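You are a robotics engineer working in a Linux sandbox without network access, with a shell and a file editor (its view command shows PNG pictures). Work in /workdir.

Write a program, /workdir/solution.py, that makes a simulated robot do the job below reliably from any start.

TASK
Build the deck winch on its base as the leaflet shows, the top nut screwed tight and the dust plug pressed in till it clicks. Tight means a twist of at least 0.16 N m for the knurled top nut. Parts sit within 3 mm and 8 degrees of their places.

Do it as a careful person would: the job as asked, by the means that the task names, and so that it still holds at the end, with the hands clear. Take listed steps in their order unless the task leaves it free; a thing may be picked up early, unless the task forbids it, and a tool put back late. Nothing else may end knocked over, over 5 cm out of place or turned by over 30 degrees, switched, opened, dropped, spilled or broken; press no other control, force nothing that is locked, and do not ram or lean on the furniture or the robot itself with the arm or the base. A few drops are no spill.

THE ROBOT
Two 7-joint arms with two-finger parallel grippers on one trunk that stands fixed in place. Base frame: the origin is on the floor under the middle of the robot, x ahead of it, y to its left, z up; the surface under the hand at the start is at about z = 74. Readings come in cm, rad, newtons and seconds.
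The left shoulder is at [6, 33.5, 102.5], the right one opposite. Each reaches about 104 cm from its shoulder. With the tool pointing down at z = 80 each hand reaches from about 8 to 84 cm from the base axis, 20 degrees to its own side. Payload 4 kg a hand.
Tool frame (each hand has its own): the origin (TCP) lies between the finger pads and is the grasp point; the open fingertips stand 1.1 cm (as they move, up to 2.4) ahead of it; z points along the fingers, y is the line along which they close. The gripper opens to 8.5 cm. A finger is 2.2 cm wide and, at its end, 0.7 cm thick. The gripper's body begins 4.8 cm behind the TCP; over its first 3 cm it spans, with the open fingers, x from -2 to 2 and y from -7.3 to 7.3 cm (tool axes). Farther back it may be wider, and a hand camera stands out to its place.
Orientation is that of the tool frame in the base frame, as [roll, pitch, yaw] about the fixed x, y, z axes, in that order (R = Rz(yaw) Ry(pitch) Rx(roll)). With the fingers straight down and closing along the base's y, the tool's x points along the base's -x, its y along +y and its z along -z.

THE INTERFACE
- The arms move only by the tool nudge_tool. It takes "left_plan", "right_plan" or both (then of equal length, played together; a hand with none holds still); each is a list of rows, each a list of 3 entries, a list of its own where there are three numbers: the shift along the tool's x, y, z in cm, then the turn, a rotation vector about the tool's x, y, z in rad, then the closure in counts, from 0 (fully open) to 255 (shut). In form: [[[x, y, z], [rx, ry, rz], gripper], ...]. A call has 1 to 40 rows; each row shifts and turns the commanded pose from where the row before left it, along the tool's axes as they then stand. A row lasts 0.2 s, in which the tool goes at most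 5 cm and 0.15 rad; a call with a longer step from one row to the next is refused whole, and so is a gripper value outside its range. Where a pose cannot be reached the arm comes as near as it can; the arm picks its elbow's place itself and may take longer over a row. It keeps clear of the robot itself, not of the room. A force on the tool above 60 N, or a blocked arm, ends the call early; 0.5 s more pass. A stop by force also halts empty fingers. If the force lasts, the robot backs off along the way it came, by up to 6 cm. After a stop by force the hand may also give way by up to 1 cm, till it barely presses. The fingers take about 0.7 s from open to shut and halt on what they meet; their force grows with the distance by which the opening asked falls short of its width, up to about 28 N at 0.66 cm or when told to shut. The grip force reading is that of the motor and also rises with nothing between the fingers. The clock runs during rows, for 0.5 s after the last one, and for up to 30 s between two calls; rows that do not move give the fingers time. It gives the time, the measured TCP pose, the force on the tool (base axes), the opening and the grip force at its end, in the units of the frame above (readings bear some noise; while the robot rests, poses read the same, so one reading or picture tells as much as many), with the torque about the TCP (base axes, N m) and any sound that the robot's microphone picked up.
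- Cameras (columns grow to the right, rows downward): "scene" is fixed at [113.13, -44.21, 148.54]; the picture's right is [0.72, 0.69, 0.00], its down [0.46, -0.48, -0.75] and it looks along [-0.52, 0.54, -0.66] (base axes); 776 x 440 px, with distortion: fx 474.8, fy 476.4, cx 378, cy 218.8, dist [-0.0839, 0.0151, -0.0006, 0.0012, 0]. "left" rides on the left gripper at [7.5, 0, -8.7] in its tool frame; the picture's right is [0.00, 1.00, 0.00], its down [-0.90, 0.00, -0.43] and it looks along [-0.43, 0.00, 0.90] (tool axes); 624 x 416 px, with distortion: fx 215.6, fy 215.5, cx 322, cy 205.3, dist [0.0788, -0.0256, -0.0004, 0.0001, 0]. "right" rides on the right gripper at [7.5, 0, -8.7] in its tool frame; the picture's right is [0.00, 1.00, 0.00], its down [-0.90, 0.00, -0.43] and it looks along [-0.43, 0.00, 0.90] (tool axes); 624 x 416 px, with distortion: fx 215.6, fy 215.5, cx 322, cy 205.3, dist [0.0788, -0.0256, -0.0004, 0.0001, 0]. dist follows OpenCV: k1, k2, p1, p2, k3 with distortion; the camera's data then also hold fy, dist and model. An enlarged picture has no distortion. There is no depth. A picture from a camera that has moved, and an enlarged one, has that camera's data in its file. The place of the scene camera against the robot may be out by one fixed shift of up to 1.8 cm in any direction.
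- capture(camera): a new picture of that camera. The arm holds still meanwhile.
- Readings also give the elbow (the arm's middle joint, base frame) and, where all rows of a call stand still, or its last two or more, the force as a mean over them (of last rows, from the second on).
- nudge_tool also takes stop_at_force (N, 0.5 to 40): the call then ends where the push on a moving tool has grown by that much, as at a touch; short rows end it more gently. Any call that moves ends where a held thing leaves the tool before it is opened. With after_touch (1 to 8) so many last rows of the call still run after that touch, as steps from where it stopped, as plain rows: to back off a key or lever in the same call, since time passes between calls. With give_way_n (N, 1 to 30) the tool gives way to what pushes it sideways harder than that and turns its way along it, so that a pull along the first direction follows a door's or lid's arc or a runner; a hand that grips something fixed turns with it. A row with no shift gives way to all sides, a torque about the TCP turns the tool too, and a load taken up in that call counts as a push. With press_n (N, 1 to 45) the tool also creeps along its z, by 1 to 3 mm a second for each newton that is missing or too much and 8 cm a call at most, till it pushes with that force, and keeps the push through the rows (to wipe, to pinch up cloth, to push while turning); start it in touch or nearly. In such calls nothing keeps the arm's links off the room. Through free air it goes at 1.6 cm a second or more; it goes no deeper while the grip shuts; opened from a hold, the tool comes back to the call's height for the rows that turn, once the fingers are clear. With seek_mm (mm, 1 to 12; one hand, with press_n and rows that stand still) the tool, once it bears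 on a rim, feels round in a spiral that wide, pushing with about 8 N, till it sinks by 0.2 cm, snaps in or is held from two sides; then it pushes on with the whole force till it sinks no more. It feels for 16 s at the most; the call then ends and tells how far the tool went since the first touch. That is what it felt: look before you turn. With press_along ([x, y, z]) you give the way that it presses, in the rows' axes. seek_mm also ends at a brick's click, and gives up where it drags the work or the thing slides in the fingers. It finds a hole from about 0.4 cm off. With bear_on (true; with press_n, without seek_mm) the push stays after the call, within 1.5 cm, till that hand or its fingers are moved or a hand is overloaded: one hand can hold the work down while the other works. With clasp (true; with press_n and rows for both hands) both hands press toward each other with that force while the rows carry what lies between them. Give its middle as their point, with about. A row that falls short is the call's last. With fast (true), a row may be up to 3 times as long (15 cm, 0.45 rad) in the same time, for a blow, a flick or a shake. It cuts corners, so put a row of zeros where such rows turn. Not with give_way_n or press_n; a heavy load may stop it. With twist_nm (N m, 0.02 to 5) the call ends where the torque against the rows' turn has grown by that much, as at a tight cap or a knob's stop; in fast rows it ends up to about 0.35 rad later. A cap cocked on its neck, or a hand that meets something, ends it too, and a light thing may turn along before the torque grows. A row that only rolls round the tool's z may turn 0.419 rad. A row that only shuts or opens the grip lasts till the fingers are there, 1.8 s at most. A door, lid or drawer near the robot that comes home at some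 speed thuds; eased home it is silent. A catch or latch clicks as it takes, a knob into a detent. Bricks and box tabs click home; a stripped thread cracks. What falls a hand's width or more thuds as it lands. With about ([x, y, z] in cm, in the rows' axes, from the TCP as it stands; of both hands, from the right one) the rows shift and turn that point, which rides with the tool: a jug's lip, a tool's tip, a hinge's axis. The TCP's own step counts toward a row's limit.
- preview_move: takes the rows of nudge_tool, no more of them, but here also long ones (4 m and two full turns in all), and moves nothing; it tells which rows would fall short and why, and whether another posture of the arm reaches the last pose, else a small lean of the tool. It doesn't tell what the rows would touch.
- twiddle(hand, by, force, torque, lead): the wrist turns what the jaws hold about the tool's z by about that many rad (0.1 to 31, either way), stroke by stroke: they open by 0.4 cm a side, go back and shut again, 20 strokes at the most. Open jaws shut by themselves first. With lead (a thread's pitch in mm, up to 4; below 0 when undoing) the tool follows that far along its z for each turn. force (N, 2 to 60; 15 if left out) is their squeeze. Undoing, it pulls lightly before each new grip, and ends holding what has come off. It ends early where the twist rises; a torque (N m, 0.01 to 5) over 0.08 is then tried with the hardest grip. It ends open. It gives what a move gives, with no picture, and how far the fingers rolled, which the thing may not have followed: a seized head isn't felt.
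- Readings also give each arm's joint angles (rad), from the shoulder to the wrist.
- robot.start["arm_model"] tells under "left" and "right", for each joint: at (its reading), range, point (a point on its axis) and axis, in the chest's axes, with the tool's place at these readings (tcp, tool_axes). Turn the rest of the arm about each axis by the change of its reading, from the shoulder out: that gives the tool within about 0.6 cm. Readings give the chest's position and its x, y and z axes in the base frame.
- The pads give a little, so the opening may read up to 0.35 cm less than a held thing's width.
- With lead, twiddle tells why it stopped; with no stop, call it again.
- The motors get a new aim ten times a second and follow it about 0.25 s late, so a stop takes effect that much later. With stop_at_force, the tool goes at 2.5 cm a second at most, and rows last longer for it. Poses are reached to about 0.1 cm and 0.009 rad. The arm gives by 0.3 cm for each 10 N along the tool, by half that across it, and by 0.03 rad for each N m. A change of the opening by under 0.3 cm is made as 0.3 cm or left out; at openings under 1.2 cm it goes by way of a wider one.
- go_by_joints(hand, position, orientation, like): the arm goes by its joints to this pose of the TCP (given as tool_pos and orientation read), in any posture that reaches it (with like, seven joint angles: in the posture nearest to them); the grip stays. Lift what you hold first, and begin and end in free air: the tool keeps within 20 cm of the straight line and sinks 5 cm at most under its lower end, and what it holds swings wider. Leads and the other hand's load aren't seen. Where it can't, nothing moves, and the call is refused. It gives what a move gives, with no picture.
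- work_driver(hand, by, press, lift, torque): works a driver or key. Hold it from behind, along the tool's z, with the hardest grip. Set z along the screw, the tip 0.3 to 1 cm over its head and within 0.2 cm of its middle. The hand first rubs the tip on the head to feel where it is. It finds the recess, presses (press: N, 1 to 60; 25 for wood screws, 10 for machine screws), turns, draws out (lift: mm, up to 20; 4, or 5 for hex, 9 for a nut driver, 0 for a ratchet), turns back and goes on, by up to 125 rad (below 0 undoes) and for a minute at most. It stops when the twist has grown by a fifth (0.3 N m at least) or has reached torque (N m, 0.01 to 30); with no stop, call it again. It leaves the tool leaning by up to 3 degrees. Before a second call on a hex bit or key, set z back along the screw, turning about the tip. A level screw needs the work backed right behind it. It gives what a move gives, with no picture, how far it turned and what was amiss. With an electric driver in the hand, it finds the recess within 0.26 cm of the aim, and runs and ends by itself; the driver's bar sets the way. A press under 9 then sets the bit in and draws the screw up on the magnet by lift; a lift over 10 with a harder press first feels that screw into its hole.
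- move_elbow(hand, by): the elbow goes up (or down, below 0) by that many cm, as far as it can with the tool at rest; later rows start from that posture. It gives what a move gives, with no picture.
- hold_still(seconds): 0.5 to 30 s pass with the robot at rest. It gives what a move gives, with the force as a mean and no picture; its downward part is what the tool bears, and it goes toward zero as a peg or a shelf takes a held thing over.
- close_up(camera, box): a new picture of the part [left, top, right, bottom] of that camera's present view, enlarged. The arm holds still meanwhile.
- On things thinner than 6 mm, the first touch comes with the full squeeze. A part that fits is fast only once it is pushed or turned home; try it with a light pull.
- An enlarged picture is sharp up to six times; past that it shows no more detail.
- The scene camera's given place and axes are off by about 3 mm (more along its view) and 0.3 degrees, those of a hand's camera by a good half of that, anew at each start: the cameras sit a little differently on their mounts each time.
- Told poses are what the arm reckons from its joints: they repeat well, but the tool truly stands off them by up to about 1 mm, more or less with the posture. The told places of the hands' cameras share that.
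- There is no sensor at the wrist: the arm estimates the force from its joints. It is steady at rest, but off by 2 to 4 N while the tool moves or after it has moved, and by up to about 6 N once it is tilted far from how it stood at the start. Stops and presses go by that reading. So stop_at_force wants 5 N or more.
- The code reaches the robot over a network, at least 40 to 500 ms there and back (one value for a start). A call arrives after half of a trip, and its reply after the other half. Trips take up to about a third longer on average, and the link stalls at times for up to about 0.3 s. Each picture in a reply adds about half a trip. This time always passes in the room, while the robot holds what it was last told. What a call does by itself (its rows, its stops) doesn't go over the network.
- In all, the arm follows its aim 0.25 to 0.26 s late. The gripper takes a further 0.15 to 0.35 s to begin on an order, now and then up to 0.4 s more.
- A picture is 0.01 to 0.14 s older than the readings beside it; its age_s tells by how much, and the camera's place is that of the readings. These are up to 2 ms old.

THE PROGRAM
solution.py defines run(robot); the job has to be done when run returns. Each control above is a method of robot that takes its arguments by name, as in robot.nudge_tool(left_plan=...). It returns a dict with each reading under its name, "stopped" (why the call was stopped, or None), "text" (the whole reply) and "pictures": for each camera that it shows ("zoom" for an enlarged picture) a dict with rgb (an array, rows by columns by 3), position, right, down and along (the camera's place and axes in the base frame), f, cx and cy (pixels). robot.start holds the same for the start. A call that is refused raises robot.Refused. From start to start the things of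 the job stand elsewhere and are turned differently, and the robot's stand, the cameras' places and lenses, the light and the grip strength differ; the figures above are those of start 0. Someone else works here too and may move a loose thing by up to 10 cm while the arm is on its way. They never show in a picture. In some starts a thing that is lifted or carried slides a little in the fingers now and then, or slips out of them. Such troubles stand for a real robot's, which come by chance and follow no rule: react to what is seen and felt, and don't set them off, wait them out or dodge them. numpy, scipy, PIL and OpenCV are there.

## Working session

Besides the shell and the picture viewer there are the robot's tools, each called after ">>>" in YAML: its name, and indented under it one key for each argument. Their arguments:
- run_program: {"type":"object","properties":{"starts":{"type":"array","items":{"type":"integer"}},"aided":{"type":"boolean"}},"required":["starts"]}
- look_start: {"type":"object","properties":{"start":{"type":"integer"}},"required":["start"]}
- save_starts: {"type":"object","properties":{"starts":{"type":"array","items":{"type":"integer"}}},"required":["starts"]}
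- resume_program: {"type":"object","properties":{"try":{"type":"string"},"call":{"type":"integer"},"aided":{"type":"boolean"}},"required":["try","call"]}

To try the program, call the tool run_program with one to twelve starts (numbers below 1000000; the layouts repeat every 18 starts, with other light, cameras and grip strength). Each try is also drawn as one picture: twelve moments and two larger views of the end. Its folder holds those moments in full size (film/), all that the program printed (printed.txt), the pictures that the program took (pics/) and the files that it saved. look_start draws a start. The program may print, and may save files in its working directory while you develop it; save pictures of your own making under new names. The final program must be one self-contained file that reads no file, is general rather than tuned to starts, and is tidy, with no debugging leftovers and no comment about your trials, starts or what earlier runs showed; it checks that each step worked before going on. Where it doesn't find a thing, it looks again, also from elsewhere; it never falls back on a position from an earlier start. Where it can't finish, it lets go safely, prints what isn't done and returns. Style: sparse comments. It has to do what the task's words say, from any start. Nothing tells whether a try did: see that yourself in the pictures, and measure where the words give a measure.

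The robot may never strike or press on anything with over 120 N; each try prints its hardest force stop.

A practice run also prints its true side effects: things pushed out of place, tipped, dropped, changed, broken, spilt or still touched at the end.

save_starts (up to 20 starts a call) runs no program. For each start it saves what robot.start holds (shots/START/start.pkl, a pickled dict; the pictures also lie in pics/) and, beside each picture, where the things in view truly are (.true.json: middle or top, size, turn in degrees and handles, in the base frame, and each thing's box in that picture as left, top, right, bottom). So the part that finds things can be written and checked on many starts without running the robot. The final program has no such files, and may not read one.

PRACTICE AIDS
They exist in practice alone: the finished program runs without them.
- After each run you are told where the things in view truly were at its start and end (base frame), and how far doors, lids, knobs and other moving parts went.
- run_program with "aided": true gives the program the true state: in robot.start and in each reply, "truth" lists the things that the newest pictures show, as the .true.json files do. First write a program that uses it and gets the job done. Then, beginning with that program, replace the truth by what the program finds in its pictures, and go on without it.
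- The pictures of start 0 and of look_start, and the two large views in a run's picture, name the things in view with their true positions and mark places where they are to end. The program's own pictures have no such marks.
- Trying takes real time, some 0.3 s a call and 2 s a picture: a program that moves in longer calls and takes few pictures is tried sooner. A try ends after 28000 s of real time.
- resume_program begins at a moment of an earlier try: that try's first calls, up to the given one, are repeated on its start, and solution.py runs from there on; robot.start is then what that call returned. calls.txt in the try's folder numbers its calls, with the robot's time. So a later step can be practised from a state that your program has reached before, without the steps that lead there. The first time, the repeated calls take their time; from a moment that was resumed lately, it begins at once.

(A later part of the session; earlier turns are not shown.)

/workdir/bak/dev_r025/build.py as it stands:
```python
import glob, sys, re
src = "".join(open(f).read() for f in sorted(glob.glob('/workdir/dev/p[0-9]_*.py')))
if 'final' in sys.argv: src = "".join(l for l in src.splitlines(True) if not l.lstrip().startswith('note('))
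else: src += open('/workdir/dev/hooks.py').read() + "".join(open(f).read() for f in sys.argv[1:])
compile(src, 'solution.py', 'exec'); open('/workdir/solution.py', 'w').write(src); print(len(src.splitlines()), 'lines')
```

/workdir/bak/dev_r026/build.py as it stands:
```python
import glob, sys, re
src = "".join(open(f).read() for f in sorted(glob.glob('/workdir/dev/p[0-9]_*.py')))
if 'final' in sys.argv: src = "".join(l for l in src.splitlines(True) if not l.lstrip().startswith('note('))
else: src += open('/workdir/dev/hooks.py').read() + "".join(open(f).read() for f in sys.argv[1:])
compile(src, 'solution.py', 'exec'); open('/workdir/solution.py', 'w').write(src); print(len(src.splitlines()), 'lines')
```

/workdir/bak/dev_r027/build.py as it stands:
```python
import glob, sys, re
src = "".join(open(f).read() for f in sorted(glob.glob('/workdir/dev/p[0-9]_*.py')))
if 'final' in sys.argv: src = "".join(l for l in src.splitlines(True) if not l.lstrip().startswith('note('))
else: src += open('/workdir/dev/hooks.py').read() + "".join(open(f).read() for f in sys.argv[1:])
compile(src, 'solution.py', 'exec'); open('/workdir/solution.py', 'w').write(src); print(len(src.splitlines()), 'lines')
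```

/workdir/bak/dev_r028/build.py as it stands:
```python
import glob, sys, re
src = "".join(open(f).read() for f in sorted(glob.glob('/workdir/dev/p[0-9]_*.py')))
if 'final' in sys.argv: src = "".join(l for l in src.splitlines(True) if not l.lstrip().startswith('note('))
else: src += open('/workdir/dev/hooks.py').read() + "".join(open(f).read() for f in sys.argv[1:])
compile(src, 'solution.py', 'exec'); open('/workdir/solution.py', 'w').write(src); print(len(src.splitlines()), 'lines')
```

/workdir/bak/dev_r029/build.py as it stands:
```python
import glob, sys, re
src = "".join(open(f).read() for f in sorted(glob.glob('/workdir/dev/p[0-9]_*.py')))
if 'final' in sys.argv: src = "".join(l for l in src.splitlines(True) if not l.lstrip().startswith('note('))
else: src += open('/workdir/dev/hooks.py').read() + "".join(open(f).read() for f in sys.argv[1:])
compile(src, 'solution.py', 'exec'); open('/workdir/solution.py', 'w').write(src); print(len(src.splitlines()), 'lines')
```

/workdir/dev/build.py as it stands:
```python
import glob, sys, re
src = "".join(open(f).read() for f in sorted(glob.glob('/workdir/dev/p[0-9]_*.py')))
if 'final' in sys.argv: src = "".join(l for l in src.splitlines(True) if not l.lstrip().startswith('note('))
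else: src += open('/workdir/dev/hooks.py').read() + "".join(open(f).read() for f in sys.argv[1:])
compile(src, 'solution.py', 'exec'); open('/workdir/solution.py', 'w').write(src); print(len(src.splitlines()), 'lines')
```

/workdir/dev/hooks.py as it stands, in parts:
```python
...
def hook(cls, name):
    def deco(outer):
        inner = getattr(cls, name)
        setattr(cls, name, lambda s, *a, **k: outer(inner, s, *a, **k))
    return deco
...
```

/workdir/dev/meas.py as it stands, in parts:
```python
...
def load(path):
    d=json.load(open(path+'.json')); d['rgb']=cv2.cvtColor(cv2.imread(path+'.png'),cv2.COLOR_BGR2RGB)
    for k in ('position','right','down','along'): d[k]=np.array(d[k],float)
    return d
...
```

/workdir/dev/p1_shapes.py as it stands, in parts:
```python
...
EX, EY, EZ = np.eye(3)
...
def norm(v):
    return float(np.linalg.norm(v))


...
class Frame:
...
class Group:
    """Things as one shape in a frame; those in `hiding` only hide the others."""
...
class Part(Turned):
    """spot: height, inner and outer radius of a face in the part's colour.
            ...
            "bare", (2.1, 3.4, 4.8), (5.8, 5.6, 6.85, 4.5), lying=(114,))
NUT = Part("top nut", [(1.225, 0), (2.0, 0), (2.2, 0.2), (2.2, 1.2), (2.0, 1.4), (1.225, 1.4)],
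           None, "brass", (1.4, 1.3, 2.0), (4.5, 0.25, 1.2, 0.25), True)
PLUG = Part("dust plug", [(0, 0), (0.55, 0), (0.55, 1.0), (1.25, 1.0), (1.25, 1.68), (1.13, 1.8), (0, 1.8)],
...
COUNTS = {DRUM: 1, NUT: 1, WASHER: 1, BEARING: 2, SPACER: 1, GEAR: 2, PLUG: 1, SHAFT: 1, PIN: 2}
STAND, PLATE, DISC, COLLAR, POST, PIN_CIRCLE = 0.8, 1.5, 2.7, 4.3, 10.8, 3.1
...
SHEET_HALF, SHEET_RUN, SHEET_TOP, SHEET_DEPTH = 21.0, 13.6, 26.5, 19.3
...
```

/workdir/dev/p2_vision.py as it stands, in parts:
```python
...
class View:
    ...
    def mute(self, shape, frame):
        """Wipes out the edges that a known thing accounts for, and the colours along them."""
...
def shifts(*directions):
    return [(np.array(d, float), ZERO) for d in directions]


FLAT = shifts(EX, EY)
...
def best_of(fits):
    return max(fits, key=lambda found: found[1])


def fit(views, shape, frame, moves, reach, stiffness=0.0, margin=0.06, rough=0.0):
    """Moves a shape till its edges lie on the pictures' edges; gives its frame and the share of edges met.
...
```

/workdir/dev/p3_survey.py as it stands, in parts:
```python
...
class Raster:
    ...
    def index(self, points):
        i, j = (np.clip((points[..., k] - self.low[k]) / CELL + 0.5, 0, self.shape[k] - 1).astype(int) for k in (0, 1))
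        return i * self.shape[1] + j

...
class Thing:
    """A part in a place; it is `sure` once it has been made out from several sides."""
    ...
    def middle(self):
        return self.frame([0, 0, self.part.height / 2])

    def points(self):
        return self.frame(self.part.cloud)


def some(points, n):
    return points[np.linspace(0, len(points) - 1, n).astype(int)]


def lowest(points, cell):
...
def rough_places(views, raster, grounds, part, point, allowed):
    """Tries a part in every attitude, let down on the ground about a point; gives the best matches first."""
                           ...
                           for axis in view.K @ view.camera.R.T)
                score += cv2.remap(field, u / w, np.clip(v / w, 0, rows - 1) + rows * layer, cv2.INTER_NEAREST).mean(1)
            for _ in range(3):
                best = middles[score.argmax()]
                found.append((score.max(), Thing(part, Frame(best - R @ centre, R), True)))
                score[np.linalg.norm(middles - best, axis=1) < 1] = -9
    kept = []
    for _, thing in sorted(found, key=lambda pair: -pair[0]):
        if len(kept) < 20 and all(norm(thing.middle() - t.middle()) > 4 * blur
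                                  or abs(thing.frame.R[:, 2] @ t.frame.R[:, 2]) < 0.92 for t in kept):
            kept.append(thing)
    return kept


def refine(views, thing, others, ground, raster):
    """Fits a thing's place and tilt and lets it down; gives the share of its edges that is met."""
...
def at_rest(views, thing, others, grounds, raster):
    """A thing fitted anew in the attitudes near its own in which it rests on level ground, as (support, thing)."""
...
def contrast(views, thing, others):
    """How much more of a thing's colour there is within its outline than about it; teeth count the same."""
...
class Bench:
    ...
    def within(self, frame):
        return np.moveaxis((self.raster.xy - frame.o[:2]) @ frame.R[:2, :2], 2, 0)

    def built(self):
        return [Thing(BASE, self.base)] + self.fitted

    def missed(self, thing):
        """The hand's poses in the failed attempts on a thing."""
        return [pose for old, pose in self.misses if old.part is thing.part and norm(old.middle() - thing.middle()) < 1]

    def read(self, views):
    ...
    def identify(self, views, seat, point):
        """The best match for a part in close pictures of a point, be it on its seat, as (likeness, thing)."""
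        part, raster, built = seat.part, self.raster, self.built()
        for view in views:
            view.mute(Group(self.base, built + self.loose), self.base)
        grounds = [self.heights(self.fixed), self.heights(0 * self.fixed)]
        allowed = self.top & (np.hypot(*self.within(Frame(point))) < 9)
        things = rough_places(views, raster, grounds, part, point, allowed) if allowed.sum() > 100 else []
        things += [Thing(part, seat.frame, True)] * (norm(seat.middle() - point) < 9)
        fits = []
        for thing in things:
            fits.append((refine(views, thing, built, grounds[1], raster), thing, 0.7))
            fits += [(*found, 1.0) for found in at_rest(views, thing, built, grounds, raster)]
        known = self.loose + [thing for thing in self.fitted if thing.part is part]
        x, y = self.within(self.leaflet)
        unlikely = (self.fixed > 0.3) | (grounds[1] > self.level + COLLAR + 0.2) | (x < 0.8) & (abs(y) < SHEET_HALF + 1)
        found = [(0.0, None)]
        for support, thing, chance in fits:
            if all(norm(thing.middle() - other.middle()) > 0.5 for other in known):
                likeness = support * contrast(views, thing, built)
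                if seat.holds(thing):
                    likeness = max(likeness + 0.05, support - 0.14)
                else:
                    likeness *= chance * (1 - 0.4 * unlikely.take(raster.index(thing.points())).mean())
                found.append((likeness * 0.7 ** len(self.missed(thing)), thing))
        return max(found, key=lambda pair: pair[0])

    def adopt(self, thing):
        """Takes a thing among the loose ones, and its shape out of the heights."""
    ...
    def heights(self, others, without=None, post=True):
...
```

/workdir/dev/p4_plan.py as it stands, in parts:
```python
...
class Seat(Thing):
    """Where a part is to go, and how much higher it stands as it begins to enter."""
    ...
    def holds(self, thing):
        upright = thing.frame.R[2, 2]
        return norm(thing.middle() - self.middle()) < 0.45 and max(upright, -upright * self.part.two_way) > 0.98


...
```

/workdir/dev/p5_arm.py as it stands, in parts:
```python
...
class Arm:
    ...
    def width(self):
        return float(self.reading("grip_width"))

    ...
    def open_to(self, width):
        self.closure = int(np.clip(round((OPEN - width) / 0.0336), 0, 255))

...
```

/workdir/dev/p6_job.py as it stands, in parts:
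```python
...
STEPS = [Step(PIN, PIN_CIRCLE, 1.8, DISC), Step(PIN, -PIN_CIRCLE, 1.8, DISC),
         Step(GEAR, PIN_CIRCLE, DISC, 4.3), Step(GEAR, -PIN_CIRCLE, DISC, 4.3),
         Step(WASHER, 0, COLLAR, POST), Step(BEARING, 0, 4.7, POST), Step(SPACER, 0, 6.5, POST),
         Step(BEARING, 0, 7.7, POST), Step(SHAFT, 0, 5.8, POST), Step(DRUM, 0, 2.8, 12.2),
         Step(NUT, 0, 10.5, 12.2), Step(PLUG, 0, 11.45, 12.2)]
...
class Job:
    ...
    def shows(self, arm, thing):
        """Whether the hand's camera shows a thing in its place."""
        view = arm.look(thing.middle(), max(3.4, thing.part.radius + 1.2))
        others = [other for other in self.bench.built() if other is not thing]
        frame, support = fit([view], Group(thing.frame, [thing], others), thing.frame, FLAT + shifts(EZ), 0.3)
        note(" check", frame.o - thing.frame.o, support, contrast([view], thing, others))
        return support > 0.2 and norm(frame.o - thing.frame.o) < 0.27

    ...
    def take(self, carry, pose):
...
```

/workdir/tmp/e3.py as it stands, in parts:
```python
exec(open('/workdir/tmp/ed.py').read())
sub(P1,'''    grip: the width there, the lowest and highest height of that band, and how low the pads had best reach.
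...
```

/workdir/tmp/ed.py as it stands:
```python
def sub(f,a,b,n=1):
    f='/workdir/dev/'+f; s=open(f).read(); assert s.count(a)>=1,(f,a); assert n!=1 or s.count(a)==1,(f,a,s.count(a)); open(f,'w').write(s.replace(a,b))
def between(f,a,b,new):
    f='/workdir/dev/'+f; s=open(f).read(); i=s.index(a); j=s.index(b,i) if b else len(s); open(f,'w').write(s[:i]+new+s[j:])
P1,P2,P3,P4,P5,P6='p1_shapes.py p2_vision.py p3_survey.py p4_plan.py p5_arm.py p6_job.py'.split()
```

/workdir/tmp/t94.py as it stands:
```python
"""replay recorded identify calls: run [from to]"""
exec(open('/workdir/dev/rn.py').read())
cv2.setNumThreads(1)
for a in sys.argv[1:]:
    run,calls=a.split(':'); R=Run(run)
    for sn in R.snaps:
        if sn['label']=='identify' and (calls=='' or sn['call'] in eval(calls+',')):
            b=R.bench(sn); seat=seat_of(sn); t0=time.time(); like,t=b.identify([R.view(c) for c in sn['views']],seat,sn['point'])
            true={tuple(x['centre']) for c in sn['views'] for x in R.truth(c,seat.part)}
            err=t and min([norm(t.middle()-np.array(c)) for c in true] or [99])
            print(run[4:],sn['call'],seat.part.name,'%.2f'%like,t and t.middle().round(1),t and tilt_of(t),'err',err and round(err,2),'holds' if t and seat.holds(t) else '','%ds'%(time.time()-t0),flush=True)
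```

```bash
cd /workdir; cat > tmp/e1.py <<'E'
exec(open('/workdir/tmp/ed.py').read())
sub(P1,'''NUT = Part("top nut", [(1.225, 0), (2.0, 0), (2.2, 0.2), (2.2, 1.2), (2.0, 1.4), (1.225, 1.4)],
           None, "brass", (1.4, 1.3, 2.0), (4.5, 0.25, 1.2, 0.25), True)''','''NUT = Part("top nut", [(1.3, 0), (2.15, 0), (2.2, 0.05), (2.2, 1.2), (2.0, 1.4), (1.225, 1.4), (1.225, 0.075)],
           None, "brass", (1.4, 1.3, 2.0), (4.5, 0.25, 1.2, 0.25))''')
sub(P3,'''        if len(kept) < 20 and all(norm(thing.middle() - t.middle()) > 4 * blur
                                  or abs(thing.frame.R[:, 2] @ t.frame.R[:, 2]) < 0.92 for t in kept):''','''        if len(kept) < 20 and all(norm(thing.middle() - t.middle()) > 4 * blur or thing.aligned(t) < 0.92 for t in kept):''')
sub(P3,'''    def points(self):
        return self.frame(self.part.cloud)
''','''    def points(self):
        return self.frame(self.part.cloud)

    def aligned(self, other):
        """The cosine between two things' axes."""
        cosine = self.frame.R[:, 2] @ other.frame.R[:, 2]
        return abs(cosine) if self.part.two_way else cosine
''')
sub(P4,'''        upright = thing.frame.R[2, 2]
        return norm(thing.middle() - self.middle()) < 0.45 and max(upright, -upright * self.part.two_way) > 0.98''','''        return norm(thing.middle() - self.middle()) < 0.45 and self.aligned(thing) > 0.98''')
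between(P3,'''        part, raster, built = seat.part, self.raster, self.built()
''','''        fits = []
''','''        part, raster, built, found = seat.part, self.raster, self.built(), [(0.0, None)]
        if norm(seat.middle() - point) < 9:
            frame, support = fit(views, Group(seat.frame, [seat], built), seat.frame, FLAT + shifts(EZ), 0.3)
            thing = Thing(part, frame, True)
            found += [(max(support * contrast(views, thing, built), support - 0.4), thing)] * seat.holds(thing)
        for view in views:
            view.mute(Group(self.base, built + self.loose), self.base)
        grounds = [self.heights(self.fixed), self.heights(0 * self.fixed)]
        allowed = self.top & (np.hypot(*self.within(Frame(point))) < 9)
''')
E
cat tmp/ed.py; python3 tmp/e1.py; grep -n "def identify" -A36 dev/p3_survey.py
```

```text
def sub(f,a,b,n=1):
    f='/workdir/dev/'+f; s=open(f).read(); assert s.count(a)>=1,(f,a); assert n!=1 or s.count(a)==1,(f,a,s.count(a)); open(f,'w').write(s.replace(a,b))
def between(f,a,b,new):
    f='/workdir/dev/'+f; s=open(f).read(); i=s.index(a); j=s.index(b,i) if b else len(s); open(f,'w').write(s[:i]+new+s[j:])
P1,P2,P3,P4,P5,P6='p1_shapes.py p2_vision.py p3_survey.py p4_plan.py p5_arm.py p6_job.py'.split()
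325:    def identify(self, views, seat, point):
326-        """The best match for a part in close pictures of a point, be it on its seat, as (likeness, thing)."""
327-        part, raster, built, found = seat.part, self.raster, self.built(), [(0.0, None)]
328-        if norm(seat.middle() - point) < 9:
329-            frame, support = fit(views, Group(seat.frame, [seat], built), seat.frame, FLAT + shifts(EZ), 0.3)
330-            thing = Thing(part, frame, True)
331-            found += [(max(support * contrast(views, thing, built), support - 0.4), thing)] * seat.holds(thing)
332-        for view in views:
333-            view.mute(Group(self.base, built + self.loose), self.base)
334-        grounds = [self.heights(self.fixed), self.heights(0 * self.fixed)]
335-        allowed = self.top & (np.hypot(*self.within(Frame(point))) < 9)
336-        fits = []
337-        for thing in things:
338-            fits.append((refine(views, thing, built, grounds[1], raster), thing, 0.7))
339-            fits += [(*found, 1.0) for found in at_rest(views, thing, built, grounds, raster)]
340-        known = self.loose + [thing for thing in self.fitted if thing.part is part]
341-        x, y = self.within(self.leaflet)
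342-        unlikely = (self.fixed > 0.3) | (grounds[1] > self.level + COLLAR + 0.2) | (x < 0.8) & (abs(y) < SHEET_HALF + 1)
343-        found = [(0.0, None)]
344-        for support, thing, chance in fits:
345-            if all(norm(thing.middle() - other.middle()) > 0.5 for other in known):
346-                likeness = support * contrast(views, thing, built)
347-                if seat.holds(thing):
348-                    likeness = max(likeness + 0.05, support - 0.14)
349-                else:
350-                    likeness *= chance * (1 - 0.4 * unlikely.take(raster.index(thing.points())).mean())
351-                found.append((likeness * 0.7 ** len(self.missed(thing)), thing))
352-        return max(found, key=lambda pair: pair[0])
353-
354-    def adopt(self, thing):
355-        """Takes a thing among the loose ones, and its shape out of the heights."""
356-        points, cover = thing.points(), np.zeros(self.raster.shape, np.uint8)
357-        cover.flat[self.raster.index(points)] = 1
358-        close, near = (cv2.dilate(cover, disc(gap)) > 0 for gap in (0.4, 1.2))
359-        self.fixed[close] = np.minimum(self.fixed[close], max(points[:, 2].min() - self.level, 0))
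360-        self.others[near] = self.fixed[near]
361-        self.loose.append(thing)
```

```bash
cd /workdir; cat > tmp/e2.py <<'E'
exec(open('/workdir/tmp/ed.py').read())
between(P3,'''        fits = []
        for thing in things:''','''    def adopt(self''','''        fits = []
        for thing in rough_places(views, raster, grounds, part, point, allowed) if allowed.sum() > 100 else ():
            fits.append((0.7 * refine(views, thing, built, grounds[1], raster), thing))
            fits += at_rest(views, thing, built, grounds, raster)
        known = self.loose + [thing for thing in self.fitted if thing.part is part]
        x, y = self.within(self.leaflet)
        unlikely = (self.fixed > 0.3) | (grounds[1] > self.level + COLLAR + 0.2) | (x < 0.8) & (abs(y) < SHEET_HALF + 1)
        for support, thing in fits:
            if all(norm(thing.middle() - other.middle()) > 0.5 for other in known):
                chance = (1 - 0.4 * unlikely.take(raster.index(thing.points())).mean()) * 0.7 ** len(self.missed(thing))
                found.append((support * contrast(views, thing, built) * chance, thing))
        return best_of(found, 0)

'''.replace("best_of(found, 0)","max(found, key=lambda pair: pair[0])"))
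sub(P6,'''        return support > 0.2 and norm(frame.o - thing.frame.o) < 0.27''','''        return support > 0.2 and norm(frame.o - thing.frame.o) < (0.38 if support > 0.45 else 0.27)''')
E
python3 tmp/e2.py; (python3 tmp/t94.py 029_start68:227,262,363,619,625,639 029_start70:414,553,611 026_start59:483 026_start55:1639,1674 > tmp/o1.txt & python3 tmp/t94.py 029_start72:60 026_start49:134 026_start54:1694,1729 026_start50:760,795,819 026_start57:1194,1210 029_start71:360 029_start69:1075,1081,1088 029_start70:746 029_start75:419 > tmp/o2.txt; wait); cat tmp/o1.txt tmp/o2.txt; grep "identify top nut" runs/02[69]*/notes.txt | cut -c1-170
```

```text
runs/026_start59/notes.txt:[483] identify top nut at [68. 17. 77.] -> 0.28 [68.   16.99 85.17] 0 true [((68.0, 17.0, 85.2), 0)]
runs/029_start68/notes.txt:[619] identify top nut at [68. 12. 77.] -> 0.08 [66.96 11.24 85.94] 52 true [((66.9, 11.2, 85.9), 52)]
runs/029_start68/notes.txt:[625] identify top nut at [68. 12. 85.] -> 0.05 [67.78 11.73 85.32] 6 true [((66.9, 11.2, 85.9), 52)]
runs/029_start68/notes.txt:[632] identify top nut at [62. 18. 76.] -> 0.01 [64.86 16.92 77.81] 90 true [((66.9, 11.2, 85.9), 52)]
runs/029_start68/notes.txt:[639] identify top nut at [62.  6. 76.] -> 0.21 [64.67  3.73 75.64] 25 true [((64.6, 3.7, 75.6), 152)]
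runs/029_start70/notes.txt:[553] identify top nut at [48.  5. 75.] -> 0.17 [47.97  4.87 74.79] 0 true [((48.0, 4.9, 74.7), 180)]
runs/029_start70/notes.txt:[611] identify top nut at [68.  7. 77.] -> 0.16 [67.96  6.89 85.53] 6 true [((68.0, 7.0, 84.5), 180)]Traceback (most recent call last):
  File "/workdir/tmp/t94.py", line 8, in <module>
    b=R.bench(sn); seat=seat_of(sn); t0=time.time(); like,t=b.identify([R.view(c) for c in sn['views']],seat,sn['point'])
                                                            ~~~~~~~~~~^^^^^^^^^^^^^^^^^^^^^^^^^^^^^^^^^^^^^^^^^^^^^^^^^^^
  File "/workdir/dev/p3_survey.py", line 331, in identify
    found += [(max(support * contrast(views, thing, built), support - 0.4), thing)] * seat.holds(thing)
             ~~~~~~~~~~~~~~~~~~~~~~~~~~~~~~~~~~~~~~~~~~~~~~~~~~~~~~~~~~~~~~~~~~~~~~~^~~~~~~~~~~~~~~~~~~
TypeError: can't multiply sequence by non-int of type 'numpy.bool'
Traceback (most recent call last):
  File "/workdir/tmp/t94.py", line 8, in <module>
    b=R.bench(sn); seat=seat_of(sn); t0=time.time(); like,t=b.identify([R.view(c) for c in sn['views']],seat,sn['point'])
                                                            ~~~~~~~~~~^^^^^^^^^^^^^^^^^^^^^^^^^^^^^^^^^^^^^^^^^^^^^^^^^^^
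  File "/workdir/dev/p3_survey.py", line 331, in identify
    found += [(max(support * contrast(views, thing, built), support - 0.4), thing)] * seat.holds(thing)
             ~~~~~~~~~~~~~~~~~~~~~~~~~~~~~~~~~~~~~~~~~~~~~~~~~~~~~~~~~~~~~~~~~~~~~~~^~~~~~~~~~~~~~~~~~~
TypeError: can't multiply sequence by non-int of type 'numpy.bool'
```

```bash
cd /workdir; cat > tmp/e3.py <<'E'
exec(open('/workdir/tmp/ed.py').read())
sub(P3,'''            found += [(max(support * contrast(views, thing, built), support - 0.4), thing)] * seat.holds(thing)
''','''            if seat.holds(thing):
                found.append((max(support * contrast(views, thing, built), support - 0.4), thing))
''')
E
python3 tmp/e3.py; (python3 tmp/t94.py 029_start68:227,262,363,619,625,639 029_start70:414,553,611 026_start59:483 026_start55:1639,1674 > tmp/o1.txt & python3 tmp/t94.py 029_start72:60 026_start49:134 026_start54:1694,1729 026_start50:760,795,819 026_start57:1194,1210 029_start71:360  029_start70:746 029_start75:419 > tmp/o2.txt; wait); cat tmp/o1.txt tmp/o2.txt; python3 tmp/t90.py "[(10,180),(10,90)]" "range(4)"
```

```text
start68 227 bearing spacer 0.39 [68.  12.1 81.1] 0 err 0.06 holds 14s
start68 262 bearing spacer 0.45 [68.  12.1 81.1] 0 err 0.06 holds 14s
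start68 363 bearing spacer 0.43 [68.  12.1 81.1] 0 err 0.06 holds 14s
start68 619 top nut 0.09 [67.  11.2 85.9] 52 err 0.09  20s
start68 625 top nut 0.06 [67.  11.2 86.3] 52 err 0.42  19s
start68 639 top nut 0.33 [64.6  3.7 75.6] 152 err 0.06  18s
start70 414 drum 0.14 [51.9 36.3 77.6] 180 err 1.02  9s
start70 553 top nut 0.32 [48.   4.8 74.8] 180 err 0.13  14s
start70 611 top nut 0.12 [68.   6.9 85.3] 0 err 0.81 holds 14s
start59 483 top nut 0.47 [68.  17.  85.2] 0 err 0.05 holds 15s
start55 1639 drive shaft 0.22 [57. -7. 83.] 0 err 0.05 holds 7s
start55 1674 drive shaft 0.14 [57. -7. 83.] 0 err 0.05 holds 7s
start72 60 gear pin 0.33 [68.  15.1 77.1] 0 err 0.11 holds 6s
start49 134 gear pin 0.43 [62.1 -5.2 77. ] 0 err 0.12 holds 9s
start54 1694 gear 0.25 [68.1  8.8 77.3] 0 err 0.1 holds 12s
start54 1729 gear 0.29 [67.9  8.8 77.4] 0 err 0.16 holds 9s
start50 760 gear 0.26 [68.  15.3 77.3] 0 err 0.17 holds 9s
start50 795 gear 0.21 [68.  15.1 77.1] 0 err 0.17 holds 9s
start50 819 gear 0.02 [72.8 12.7 78.1] 61 err 5.4  9s
start57 1194 drive shaft 0.18 [ 62.1 -12.   83.1] 0 err 0.08 holds 8s
start57 1210 drive shaft 0.25 [ 62.1 -12.   83. ] 0 err 0.07 holds 9s
start71 360 drive shaft 0.15 [57. -7. 83.] 0 err 0.08 holds 7s
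start70 746 dust plug 0.54 [53.8 15.7 75. ] 180 err 0.11  15s
start75 419 dust plug 0.31 [73.5 19.1 75.1] 49 err 0.17  13s
0 L 15 top nut 180 [ 42. -20.] r c4.7 w4.5 pick [-75.  60.] relay 90 put -29 | r c4.2 w4.5 pick [-90.  54.] direct put -36 5s
1 L 8 top nut 180 [47. -6.] r c5.2 w4.5 pick [-255.   60.] relay 90 put -29 | r c3.5 w4.5 pick [-270.   42.] direct put -48 3s
2 L 15 top nut 180 [ 44. -17.] r c5.7 w4.5 pick [-90.  60.] relay 90 put -29 | r c4.2 w4.5 pick [-90.  54.] direct put -36 6s
3 L 14 top nut 180 [56.  9.] l c6.6 w4.5 pick [105.  45.] relay 90 put -45 | l c3.4 w4.5 pick [90. 42.] direct put -48 6s
0 L 15 top nut 90 [ 42. -20.] r c3.4 w4.5 pick [-263.   42.] direct put -48 0s
1 L 8 top nut 90 [47. -6.] r c3.3 w4.5 pick [-18.  30.] direct put -59 0s
2 L 15 top nut 90 [ 44. -17.] r c3.3 w4.5 pick [-253.   42.] direct put -48 0s
3 L 14 top nut 90 [56.  9.] l c7.9 w4.5 pick [93. 42.] direct put -48 0s
```

```bash
cd /workdir; cat dev/h_skip.py; sed -n 512,517p runs/029_start70/calls.txt | cut -c1-150; sed -n 581,586p runs/029_start68/calls.txt | cut -c1-150; ls runs | tail -30 | tr '\n' ' '
```

```text
def _build(s, step):
    for attempt in range(4):
        try:
            if attempt: s.recover()
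            return s.fit_part(step)
        except (Trouble, s.link.robot.Refused) as trouble:
            note("TROUBLE", trouble)
            if "to be seen" in str(trouble) and attempt: break
    note("SKIPPED", step.part.name)
Job.build = _build
512 1063.6 s nudge_tool
513 1064.8 s nudge_tool
514 1066.7 s nudge_tool
515 1071.0 s nudge_tool
516 1072.3 s nudge_tool
517 1075.0 s nudge_tool
581 1429.1 s nudge_tool
582 1430.4 s nudge_tool
583 1432.3 s nudge_tool
584 1437.3 s nudge_tool
585 1438.6 s nudge_tool
586 1441.3 s nudge_tool
026_start58 026_start59 027_start100 027_start101 027_start102 027_start103 027_start104 027_start105 027_start106 027_start107 027_start108 027_start109 027_start110 027_start111 028_start60 028_start61 028_start62 028_start63 028_start64 028_start65 028_start66 028_start67 029_start68 029_start69 029_start70 029_start71 029_start72 029_start73 029_start74 029_start75 
```

```bash
cd /workdir; cat > tmp/mkres.py <<'E'
"""hook that restores the job's state for resume_program: RUN call"""
import sys,pickle,gzip,base64,zlib,numpy as np
name,call=sys.argv[1],int(sys.argv[2]); d='/workdir/runs/'+name
start,snaps=pickle.load(gzip.open(d+'/snaps.pkl.gz')); log=pickle.load(open(d+'/log.pkl','rb'))
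sn=[s for s in snaps if s['call']<=call][-1]; last=[l[2] for l in log[:call] if 'left_tool_pos' in l[2]][-1]
def plain(x):
    if isinstance(x,np.ndarray): return ('nd',x.tolist()) if x.size<50 else ('big',x.dtype.str,x.shape,x.tobytes())
    if isinstance(x,np.generic): return x.item()
    if isinstance(x,dict): return {k:plain(v) for k,v in x.items()}
    if isinstance(x,(list,tuple)): return [plain(v) for v in x]
    return x
blob=base64.b85encode(zlib.compress(pickle.dumps(plain((start,sn,last))),9)).decode()
open('/workdir/dev/h_res.py','w').write('''
import base64, zlib
def _back(x):
    if isinstance(x, tuple): return np.array(x[1]) if x[0] == 'nd' else np.frombuffer(x[3], x[1]).reshape(x[2]).copy()
    if isinstance(x, dict): return {k: _back(v) for k, v in x.items()}
    return [_back(v) for v in x] if isinstance(x, list) else x
_start, _sn, _last = _back(pickle.loads(zlib.decompress(base64.b85decode(%r))))
@hook(Job, "__init__")
def _(inner, s, robot):
    for p in _start["pictures"].values(): p["rgb"] = np.zeros((416, 624, 3), np.uint8)
    robot.start = _start; inner(s, robot); s.link.readings = _last
    parts = {p.name: p for p in COUNTS}; b = s.bench
    b.level, b.base, b.leaflet, b.top = _sn["level"], Frame(*_sn["base"]), Frame(*_sn["leaflet"]), _sn["top"]
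    b.others, b.fixed = _sn["others"].astype(np.float32), _sn["fixed"].astype(np.float32)
    b.fitted = [Seat(parts[n], Frame(*f), 1.0) for n, f in _sn["fitted"]]; s.done = _sn["done"]
    for arm, a in zip(s.arms, _sn["arms"]):
        arm.mount, arm.calibration, arm.turned, arm.mid_yaw = Frame(*a["mount"]), a["calibration"], tuple(a["turned"]), a["mid_yaw"]
        arm.open_to(arm.width()); arm.parked = False
    s.mishap = _MISHAP; del STEPS[:s.done]; s.done = 0
Job.gauge_base = lambda s: None
_MISHAP = np.array(%s)
''' % (blob, sys.argv[3]))
print(sn['call'],sn['done'],len(blob))
E
python3 tmp/mkres.py 029_start70 515 "[67.9,7.3,90.0]"; python3 dev/build.py dev/h_res.py
```

```text
503 10 15374
1887 lines
```

>>> resume_program:
  try: "029_start70"
  call: 515
  aided: true

```text
start 70: the program ran to its end; ended at 1441 s after 113 calls; force stops 0; side effects: none; picture: runs/030_start70/film.png
truly, at the start (base frame, cm): gear pin middle [68.9, 22.4, 75.2], turned 88.0 degrees; winch gear middle [76.7, 7.8, 74.6], turned -179.0 degrees; roller bearing middle [56.8, -21.5, 74.9], turned 174.0 degrees; gear pin middle [51.9, -26.0, 75.2], turned 4.0 degrees; winch gear middle [79.5, 1.2, 74.6], turned 169.0 degrees; roller bearing middle [81.2, -27.7, 74.9], turned -32.0 degrees; thrust washer middle [66.0, -23.0, 75.0], turned 90.0 degrees; bearing spacer middle [57.5, -10.1, 74.6], turned 6.0 degrees; winch drum middle [59.1, 40.8, 77.5], turned -28.0 degrees; drive shaft middle [58.9, 5.9, 77.2], turned -33.0 degrees; knurled top nut middle [46.9, 26.5, 74.7], turned 10.0 degrees; dust plug middle [51.8, 12.3, 74.9], turned -130.0 degrees; winch leaflet middle [36.3, -4.6, 87.3], turned 91.0 degrees; glove box middle [29.0, -43.0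, 77.0], turned 93.0 degrees
truly, at the end (base frame, cm): roller bearing middle [68.1, 7.0, 82.6], turned -32.0 degrees; winch drum middle [68.1, 7.0, 80.3], turned -27.0 degrees; drive shaft middle [68.0, 7.0, 83.0], turned -176.0 degrees; knurled top nut middle [68.0, 7.0, 84.6], turned -85.0 degrees; dust plug middle [68.0, 7.0, 86.3], turned -130.0 degrees; glove box middle [29.0, -43.0, 77.0], turned 93.0 degrees; screw box middle [29.0, 59.0, 76.9], turned 84.0 degrees
The winch is built.
```

```bash
cd /workdir; grep -v "elbow" runs/030_start70/notes.txt | cut -c1-190; python3 tmp/mkres.py 029_start68 584 "[67.9,12.0,89.8]"; python3 dev/build.py dev/h_res.py
```

```text
[30] survey [('top nut', [48.0, 4.7, 74.1]), ('dust plug', [51.7, 12.1, 74.1])]
[30] take top nut left [47.96  4.68 74.79] cost 2.67 grip [-0.35  0.    2.54] -12.00 pick [180. -12.] put [68.03  7.27 87.12] [270. -12.] direct
[32]  look [-0.04  0.2   0.  ] 1.23 0.33
[40] identify top nut at [48.  5. 75.] -> 0.21 [48.    4.8  74.79] 180 true [((48.0, 4.9, 74.7), 180)]
[40] take top nut left [48.    4.8  74.79] cost 9.86 grip [-1.06  0.   -0.9 ] -135.00 pick [15. 45.] put [54.4 -4.2 77.4] [270. -45.] 
[42]  look [-0.02  0.06  0.  ] 0.69 0.68
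[44]  down [ 0.04  0.02  0.06  0.   -0.01] False [-1.4, -0.3, 0.4] deeper 0
[45]  shut 4.44 [ 0.06  0.02  0.07  0.   -0.01] [-0.9, -0.3, 0.3]
[51]  hold [-0.02 -0.    0.03] -0.17 0.67 0.67
[53]  set down [ 0.05  0.02 -0.08] [1.4, -2.8, 0.3]
[55] take top nut right [54.45 -5.78 76.34] cost 3.81 grip [-1.03  0.    2.33] -48.00 pick [-90.  42.] put [67.14  7.43 86.92] [-30. -48.] direct
[60]  look [ 0.42 -0.05  0.  ] 3.41 0.37
[67] identify top nut at [54. -6. 76.] -> 0.25 [55.13 -5.82 76.34] 90 true [((55.1, -5.8, 76.2), 90)]
[67] take top nut right [55.13 -5.82 76.34] cost 4.41 grip [0.85 0.   2.42] 41.00 pick [-269.02  -48.75] put [67.21  6.7  87.01] [-165.   41.] direct
[69]  look [-0.03 -0.21  0.  ] 1.88 0.45
[71]  down [-0.03 -0.03 -0.02 -0.    0.  ] False [1.4, 0.7, -0.1] deeper 0
[72]  shut 4.41 [ 0.   -0.03  0.   -0.    0.  ] [1.7, 1.0, -0.6]
[77]  hold [-0.16  0.   -0.19] -0.07 0.84 0.84
[77]  base [ 0.05  0.05 -0.08] 0.39
[81]  sink [-0.08 -0.   -0.04] False [-4.2, 0.2, 2.9] 4.41
[84]  check [-0.01  0.03 -0.11] 0.82 0.62
[91]  twiddle 0.38 None [67.97  6.97 86.68 -0.22  0.  ] None
[92]   * twiddle the twist at the wrist rose to the torque asked for {}
[92]  twiddle 0.59 the twist at the wrist rose to the torque asked for [68.    6.97 86.59  2.42 -0.  ] None
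[94]  check [-0.06  0.07 -0.17] 0.49 0.07
[94] take dust plug left [51.73 12.07 74.99] cost 1.11 grip [0.4  0.   3.19] 12.00 pick [135.  12.] put [67.75  7.2  88.73] [135.  12.] direct
[97]  look [0.05 0.18 0.  ] 1.23 0.73
[99]  down [-0.06  0.03 -0.   -0.   -0.  ] False [-1.8, -1.4, -0.2] deeper 0
[100]  shut 2.49 [-0.05  0.02  0.01  0.    0.  ] [-1.8, -1.5, -0.2]
[105]  hold [ 0.01  0.   -0.06] 0.37 0.57 0.57
[105]  base [-0.01  0.04 -0.01] 0.50
[107]  sink [ 0.05 -0.04 -0.01] False [-1.8, -0.2, 5.2] 2.49
[108]   * nudge_tool stopped in row 9 (left hand): the force on the tool changed by as much as was asked; the commanded pose now lies on the row's line, as far along as the tool got {'heard'
[108]  press [67.69  7.26 88.7   2.35  0.22] [-1.2, 0.3, -0.8] snap
[111]  check [ 0.01  0.05 -0.1 ] 0.55 0.86
[113] clock [1440.4]
572 10 16525
1887 lines
```

>>> resume_program:
  try: "029_start68"
  call: 584
  aided: true

```text
start 68: the program ran to its end; ended at 2342 s after 263 calls; force stops 0; side effects: none; picture: runs/031_start68/film.png
truly, at the start (base frame, cm): gear pin middle [69.7, -27.9, 75.2], turned 33.0 degrees; winch gear middle [64.9, -8.7, 74.6], turned 158.0 degrees; roller bearing middle [91.3, -6.2, 74.9], turned -15.0 degrees; gear pin middle [63.7, 20.5, 75.2], turned 100.0 degrees; winch gear middle [82.2, 9.4, 74.6], turned -157.0 degrees; roller bearing middle [52.0, 0.4, 74.9], turned -118.0 degrees; thrust washer middle [66.0, -18.0, 75.0], turned 90.0 degrees; bearing spacer middle [58.6, -19.6, 74.6], turned 159.0 degrees; winch drum middle [59.7, 40.0, 77.5], turned -115.0 degrees; drive shaft middle [66.3, 26.6, 77.2], turned -7.0 degrees; knurled top nut middle [54.6, 7.8, 74.7], turned 51.0 degrees; dust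 plug middle [62.4, 1.4, 74.9], turned 146.0 degrees; winch leaflet middle [37.6, 16.3, 87.3], turned 89.0 degrees; glove box middle [29.0, -38.0, 77.0], turned 93.0 degrees
truly, at the end (base frame, cm): roller bearing middle [68.0, 12.0, 82.6], turned -16.0 degrees; winch drum middle [68.1, 12.1, 80.3], turned -114.0 degrees; drive shaft middle [68.0, 12.0, 83.0], turned -44.0 degrees; knurled top nut middle [68.0, 12.0, 84.6], turned 99.0 degrees; dust plug middle [68.0, 12.0, 86.3], turned -146.0 degrees; glove box middle [29.0, -38.0, 77.0], turned 93.0 degrees; screw box middle [29.0, 64.0, 76.9], turned 84.0 degrees; winch leaflet middle [37.6, 16.3, 87.3], turned 89.0 degrees; screw box middle [29.0, -76.0, 76.5], turned 95.0 degrees
Trouble: the top nut is not to be seen.
The winch is built.
```

```bash
cd /workdir; grep -v "elbow" runs/031_start68/notes.txt | cut -c1-170; python3 dev/build.py final; awk 'length>120 {print FNR": "$0}' solution.py; python3 -m pyflakes solution.py 2>&1 | head
```

```text
[30] survey [('dust plug', [62.4, 1.6, 74.1])]
[38] identify top nut at [68. 12. 77.] -> 0.09 [66.95 11.23 85.94] 51 true [((66.9, 11.2, 85.9), 52)]
[44] identify top nut at [68. 12. 85.] -> 0.06 [66.96 11.24 85.95] 52 true [((66.9, 11.2, 85.9), 52)]
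[51] identify top nut at [62. 18. 76.] -> 0.01 [65.26 17.96 77.86] 105 true [((66.9, 11.2, 85.9), 52)]
[58] identify top nut at [62.  6. 76.] -> 0.01 [67.83  5.87 77.9 ] 93 true [((60.1, -7.9, 74.7), 180)]
[65] identify top nut at [74. 18. 76.] -> 0.01 [68.77 18.06 78.68] 92 true [((60.1, -7.9, 74.7), 180)]
[74] identify top nut at [74.  6. 76.] -> 0.01 [68.87  6.04 77.81] 90 true [((60.1, -7.9, 74.7), 180)]
[82] identify top nut at [78. 12. 75.] -> 0.01 [74.45 10.22 78.69] 103 true [((60.1, -7.9, 74.7), 180)]
[88] identify top nut at [58. 12. 75.] -> 0.01 [61.87 10.04 78.46] 71 true [((60.1, -7.9, 74.7), 180)]
[95] identify top nut at [58. 27. 75.] -> 0.00 [62.77 20.06 76.75] 103 true [((60.1, -7.9, 74.7), 180)]
[104] identify top nut at [ 75. -10.  75.] -> 0.00 [ 73.35 -14.98  76.35] 98 true [((60.1, -7.9, 74.7), 180)]
[111] identify top nut at [ 66. -18.  75.] -> 0.02 [ 61.24 -10.68  75.99] 136 true [((60.1, -7.9, 74.7), 180)]
[111] take top nut left [66.95 11.23 85.94] cost 2.29 grip [0.   0.   2.45] 0.00 pick [ 35.83 -51.49] put [68.06 11.98 87.  ] [75.  0.] direct
[115]  look [ 0.16 -0.18  0.  ] 2.68 0.14
[123] identify top nut at [67. 11. 86.] -> 0.01 [62.43 10.83 78.6 ] 101 true [((60.1, -7.9, 74.7), 180)]
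[123] TROUBLE the top nut is not to be seen [66.95 11.23 85.94]
[151] survey [('top nut', [60.2, -7.9, 74.1]), ('dust plug', [51.7, 0.7, 74.1])]
[151] take top nut left [60.24 -7.86 74.76] cost 2.06 grip [-0.35  0.    2.54] -12.00 pick [ 30. -12.] put [67.75 11.8  87.09] [ 30. -12.] direct
[153]  look [ 0.01 -0.06  0.  ] 3.70 0.31
[162] identify top nut at [60. -8. 75.] -> 0.21 [60.17 -7.94 74.76] 180 true [((60.1, -7.9, 74.7), 180)]
[162] take top nut right [60.17 -7.94 74.76] cost 5.29 grip [ 1.06  0.   -0.9 ] 135.00 pick [-270.  -45.] put [ 53.   -10.    77.37] [-270.   45.] 
[165]  look [-0.09 -0.18  0.  ] 0.94 0.55
[167]  down [ 0.01 -0.03  0.05 -0.   -0.01] False [-2.4, -3.4, 2.2] deeper 0
[168]  shut 4.44 [-0.   -0.02  0.09 -0.01 -0.01] [-2.9, -4.3, 4.3]
[173]  hold [-0.2  -0.01  0.14] -0.08 0.65 0.44
[175]  set down [ 0.    0.06 -0.12] [-1.8, -2.0, 3.5]
[177] take top nut right [ 53.   -11.54  76.31] cost 3.75 grip [0.85 0.   2.42] 41.00 pick [-270.  -49.] put [67.21 11.98 86.98] [-180.   41.] direct
[180]  look [-0.02 -0.14  0.  ] 2.18 0.52
[182]  down [-0.03 -0.03  0.03 -0.01  0.  ] False [-3.3, -3.5, 2.3] deeper 0
[183]  shut 4.44 [-0.02 -0.03  0.05 -0.01  0.  ] [-3.3, -3.5, 2.5]
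[188]  hold [-0.17 -0.01 -0.18] 0.36 0.83 0.83
[188]  base [-0.06  0.06 -0.04] 0.47
[190]  sink [-0.01 -0.05 -0.12] False [-2.3, -5.0, 1.3] 4.40
[193]  check [-0.07  0.04 -0.19] 0.78 0.55
[199]  twiddle 0.38 None [68.01 11.99 86.79  0.05  0.  ] None
[200]   * twiddle the twist at the wrist rose to the torque asked for {}
[200]  twiddle 0.60 the twist at the wrist rose to the torque asked for [68.05 12.   86.72  2.51 -0.01] None
[202]  check [ 0.01  0.01 -0.02] 0.49 0.04
[202] take dust plug left [51.65  0.71 74.96] cost 1.11 grip [0.4  0.   3.19] 12.00 pick [150.  12.] put [67.71 12.17 88.7 ] [150.  12.] direct
[205]  look [ 0.25 -0.51  0.  ] 4.57 0.29
[213] identify dust plug at [52.  1. 75.] -> 0.47 [51.84  0.44 74.96] 180 true [((51.8, 0.4, 74.9), 180)]
[213] take dust plug right [51.84  0.44 74.96] cost 7.43 grip [-1.43  0.   -0.4 ] -120.00 pick [-75.  60.] put [ 52.4  -11.7   76.73] [-270.  -30.] 
[217]  look [-0.15  0.03  0.  ] 1.36 0.60
[219]  down [-0.   -0.02  0.05  0.    0.  ] False [-4.5, -3.6, 2.2] deeper 0
[220]  shut 2.48 [ 0.01 -0.02  0.07  0.    0.  ] [-4.4, -3.7, 2.3]
[226]  hold [-0.   -0.02  0.01] -0.25 0.58 0.58
[228]  set down [ 0.05 -0.01 -0.15] [-2.7, -3.4, 1.9]
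[230] take dust plug left [ 52.45 -10.41  75.31] cost 3.74 grip [-1.48  0.    2.87] -60.00 pick [90. 30.] put [67.32 10.7  88.38] [ 60. -60.] direct
[235]  look [0.27 0.03 0.  ] 0.98 0.37
[243] identify dust plug at [ 52. -10.  75.] -> 0.20 [ 52.73 -10.39  75.31] 90 true [((52.7, -10.4, 75.3), 90)]
[243] take dust plug right [ 52.73 -10.39  75.31] cost 4.53 grip [1.48 0.   2.87] 60.00 pick [-90.17 -30.  ] put [68.06 10.5  88.38] [-90.  60.] direct
[245]  look [-0.16  0.14  0.  ] 0.89 0.52
[247]  down [ 0.05 -0.02  0.   -0.    0.  ] False [0.4, -2.7, -0.6] deeper 0
[248]  shut 2.44 [ 0.05 -0.02  0.   -0.    0.  ] [0.5, -2.6, -0.7]
[253]  hold [-0.11 -0.01 -0.09] -0.61 0.75 0.75
[253]  base [-0.11  0.02 -0.04] 0.50
[257]  sink [0.08 0.04 0.  ] False [-3.5, -4.3, 4.8] 2.44
[258]   * nudge_tool stopped in row 9 (right hand): the force on the tool changed by as much as was asked; the commanded pose now lies on the row's line, as far along as 
[258]  press [67.97 10.39 88.32 -1.57  1.06] [-3.9, -4.5, 1.6] snap
[261]  check [-0.08  0.06 -0.17] 0.72 0.83
[263] clock [2342.3]
1789 lines
104:         skin = [np.linspace(a, b, int(norm(b - a) / 0.15) + 2) for a, b in zip(self.outline, np.roll(self.outline, 1, 0))]
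633:         if len(kept) < 20 and all(norm(thing.middle() - t.middle()) > 4 * blur or thing.aligned(t) < 0.92 for t in kept):
981:         angles = np.r_[np.minimum(joints - self.low, self.high - joints), 1.4 - abs(joints[4]), 1.2 - self.swivel(joints)]
1332:         steps = pose + [np.r_[a * inward + b * EZ, 0, c] for a, b, c in itertools.product((0, 1.5), (2, 0), (0, -0.1, 0.1))]
1483:         frame, support = best_of(fit([view] if view else [], BASE, bench.base.moved(EZ * z), FLAT + SPIN + shifts(EZ), 0.5)
1520:         tipped = fit([view], shape, frame, FLAT + turns(frame, frame(EZ * part.height), EX, EY), 0.1, 20.0, rough=0.05)[0]
1583:             arm.grip = grip.amended(shut[4] - lean, grip.offset + (shut - pose)[:3] @ leaning(pose[3], lean) * [1, 0, 1])
python3.13: No module named pyflakes
```

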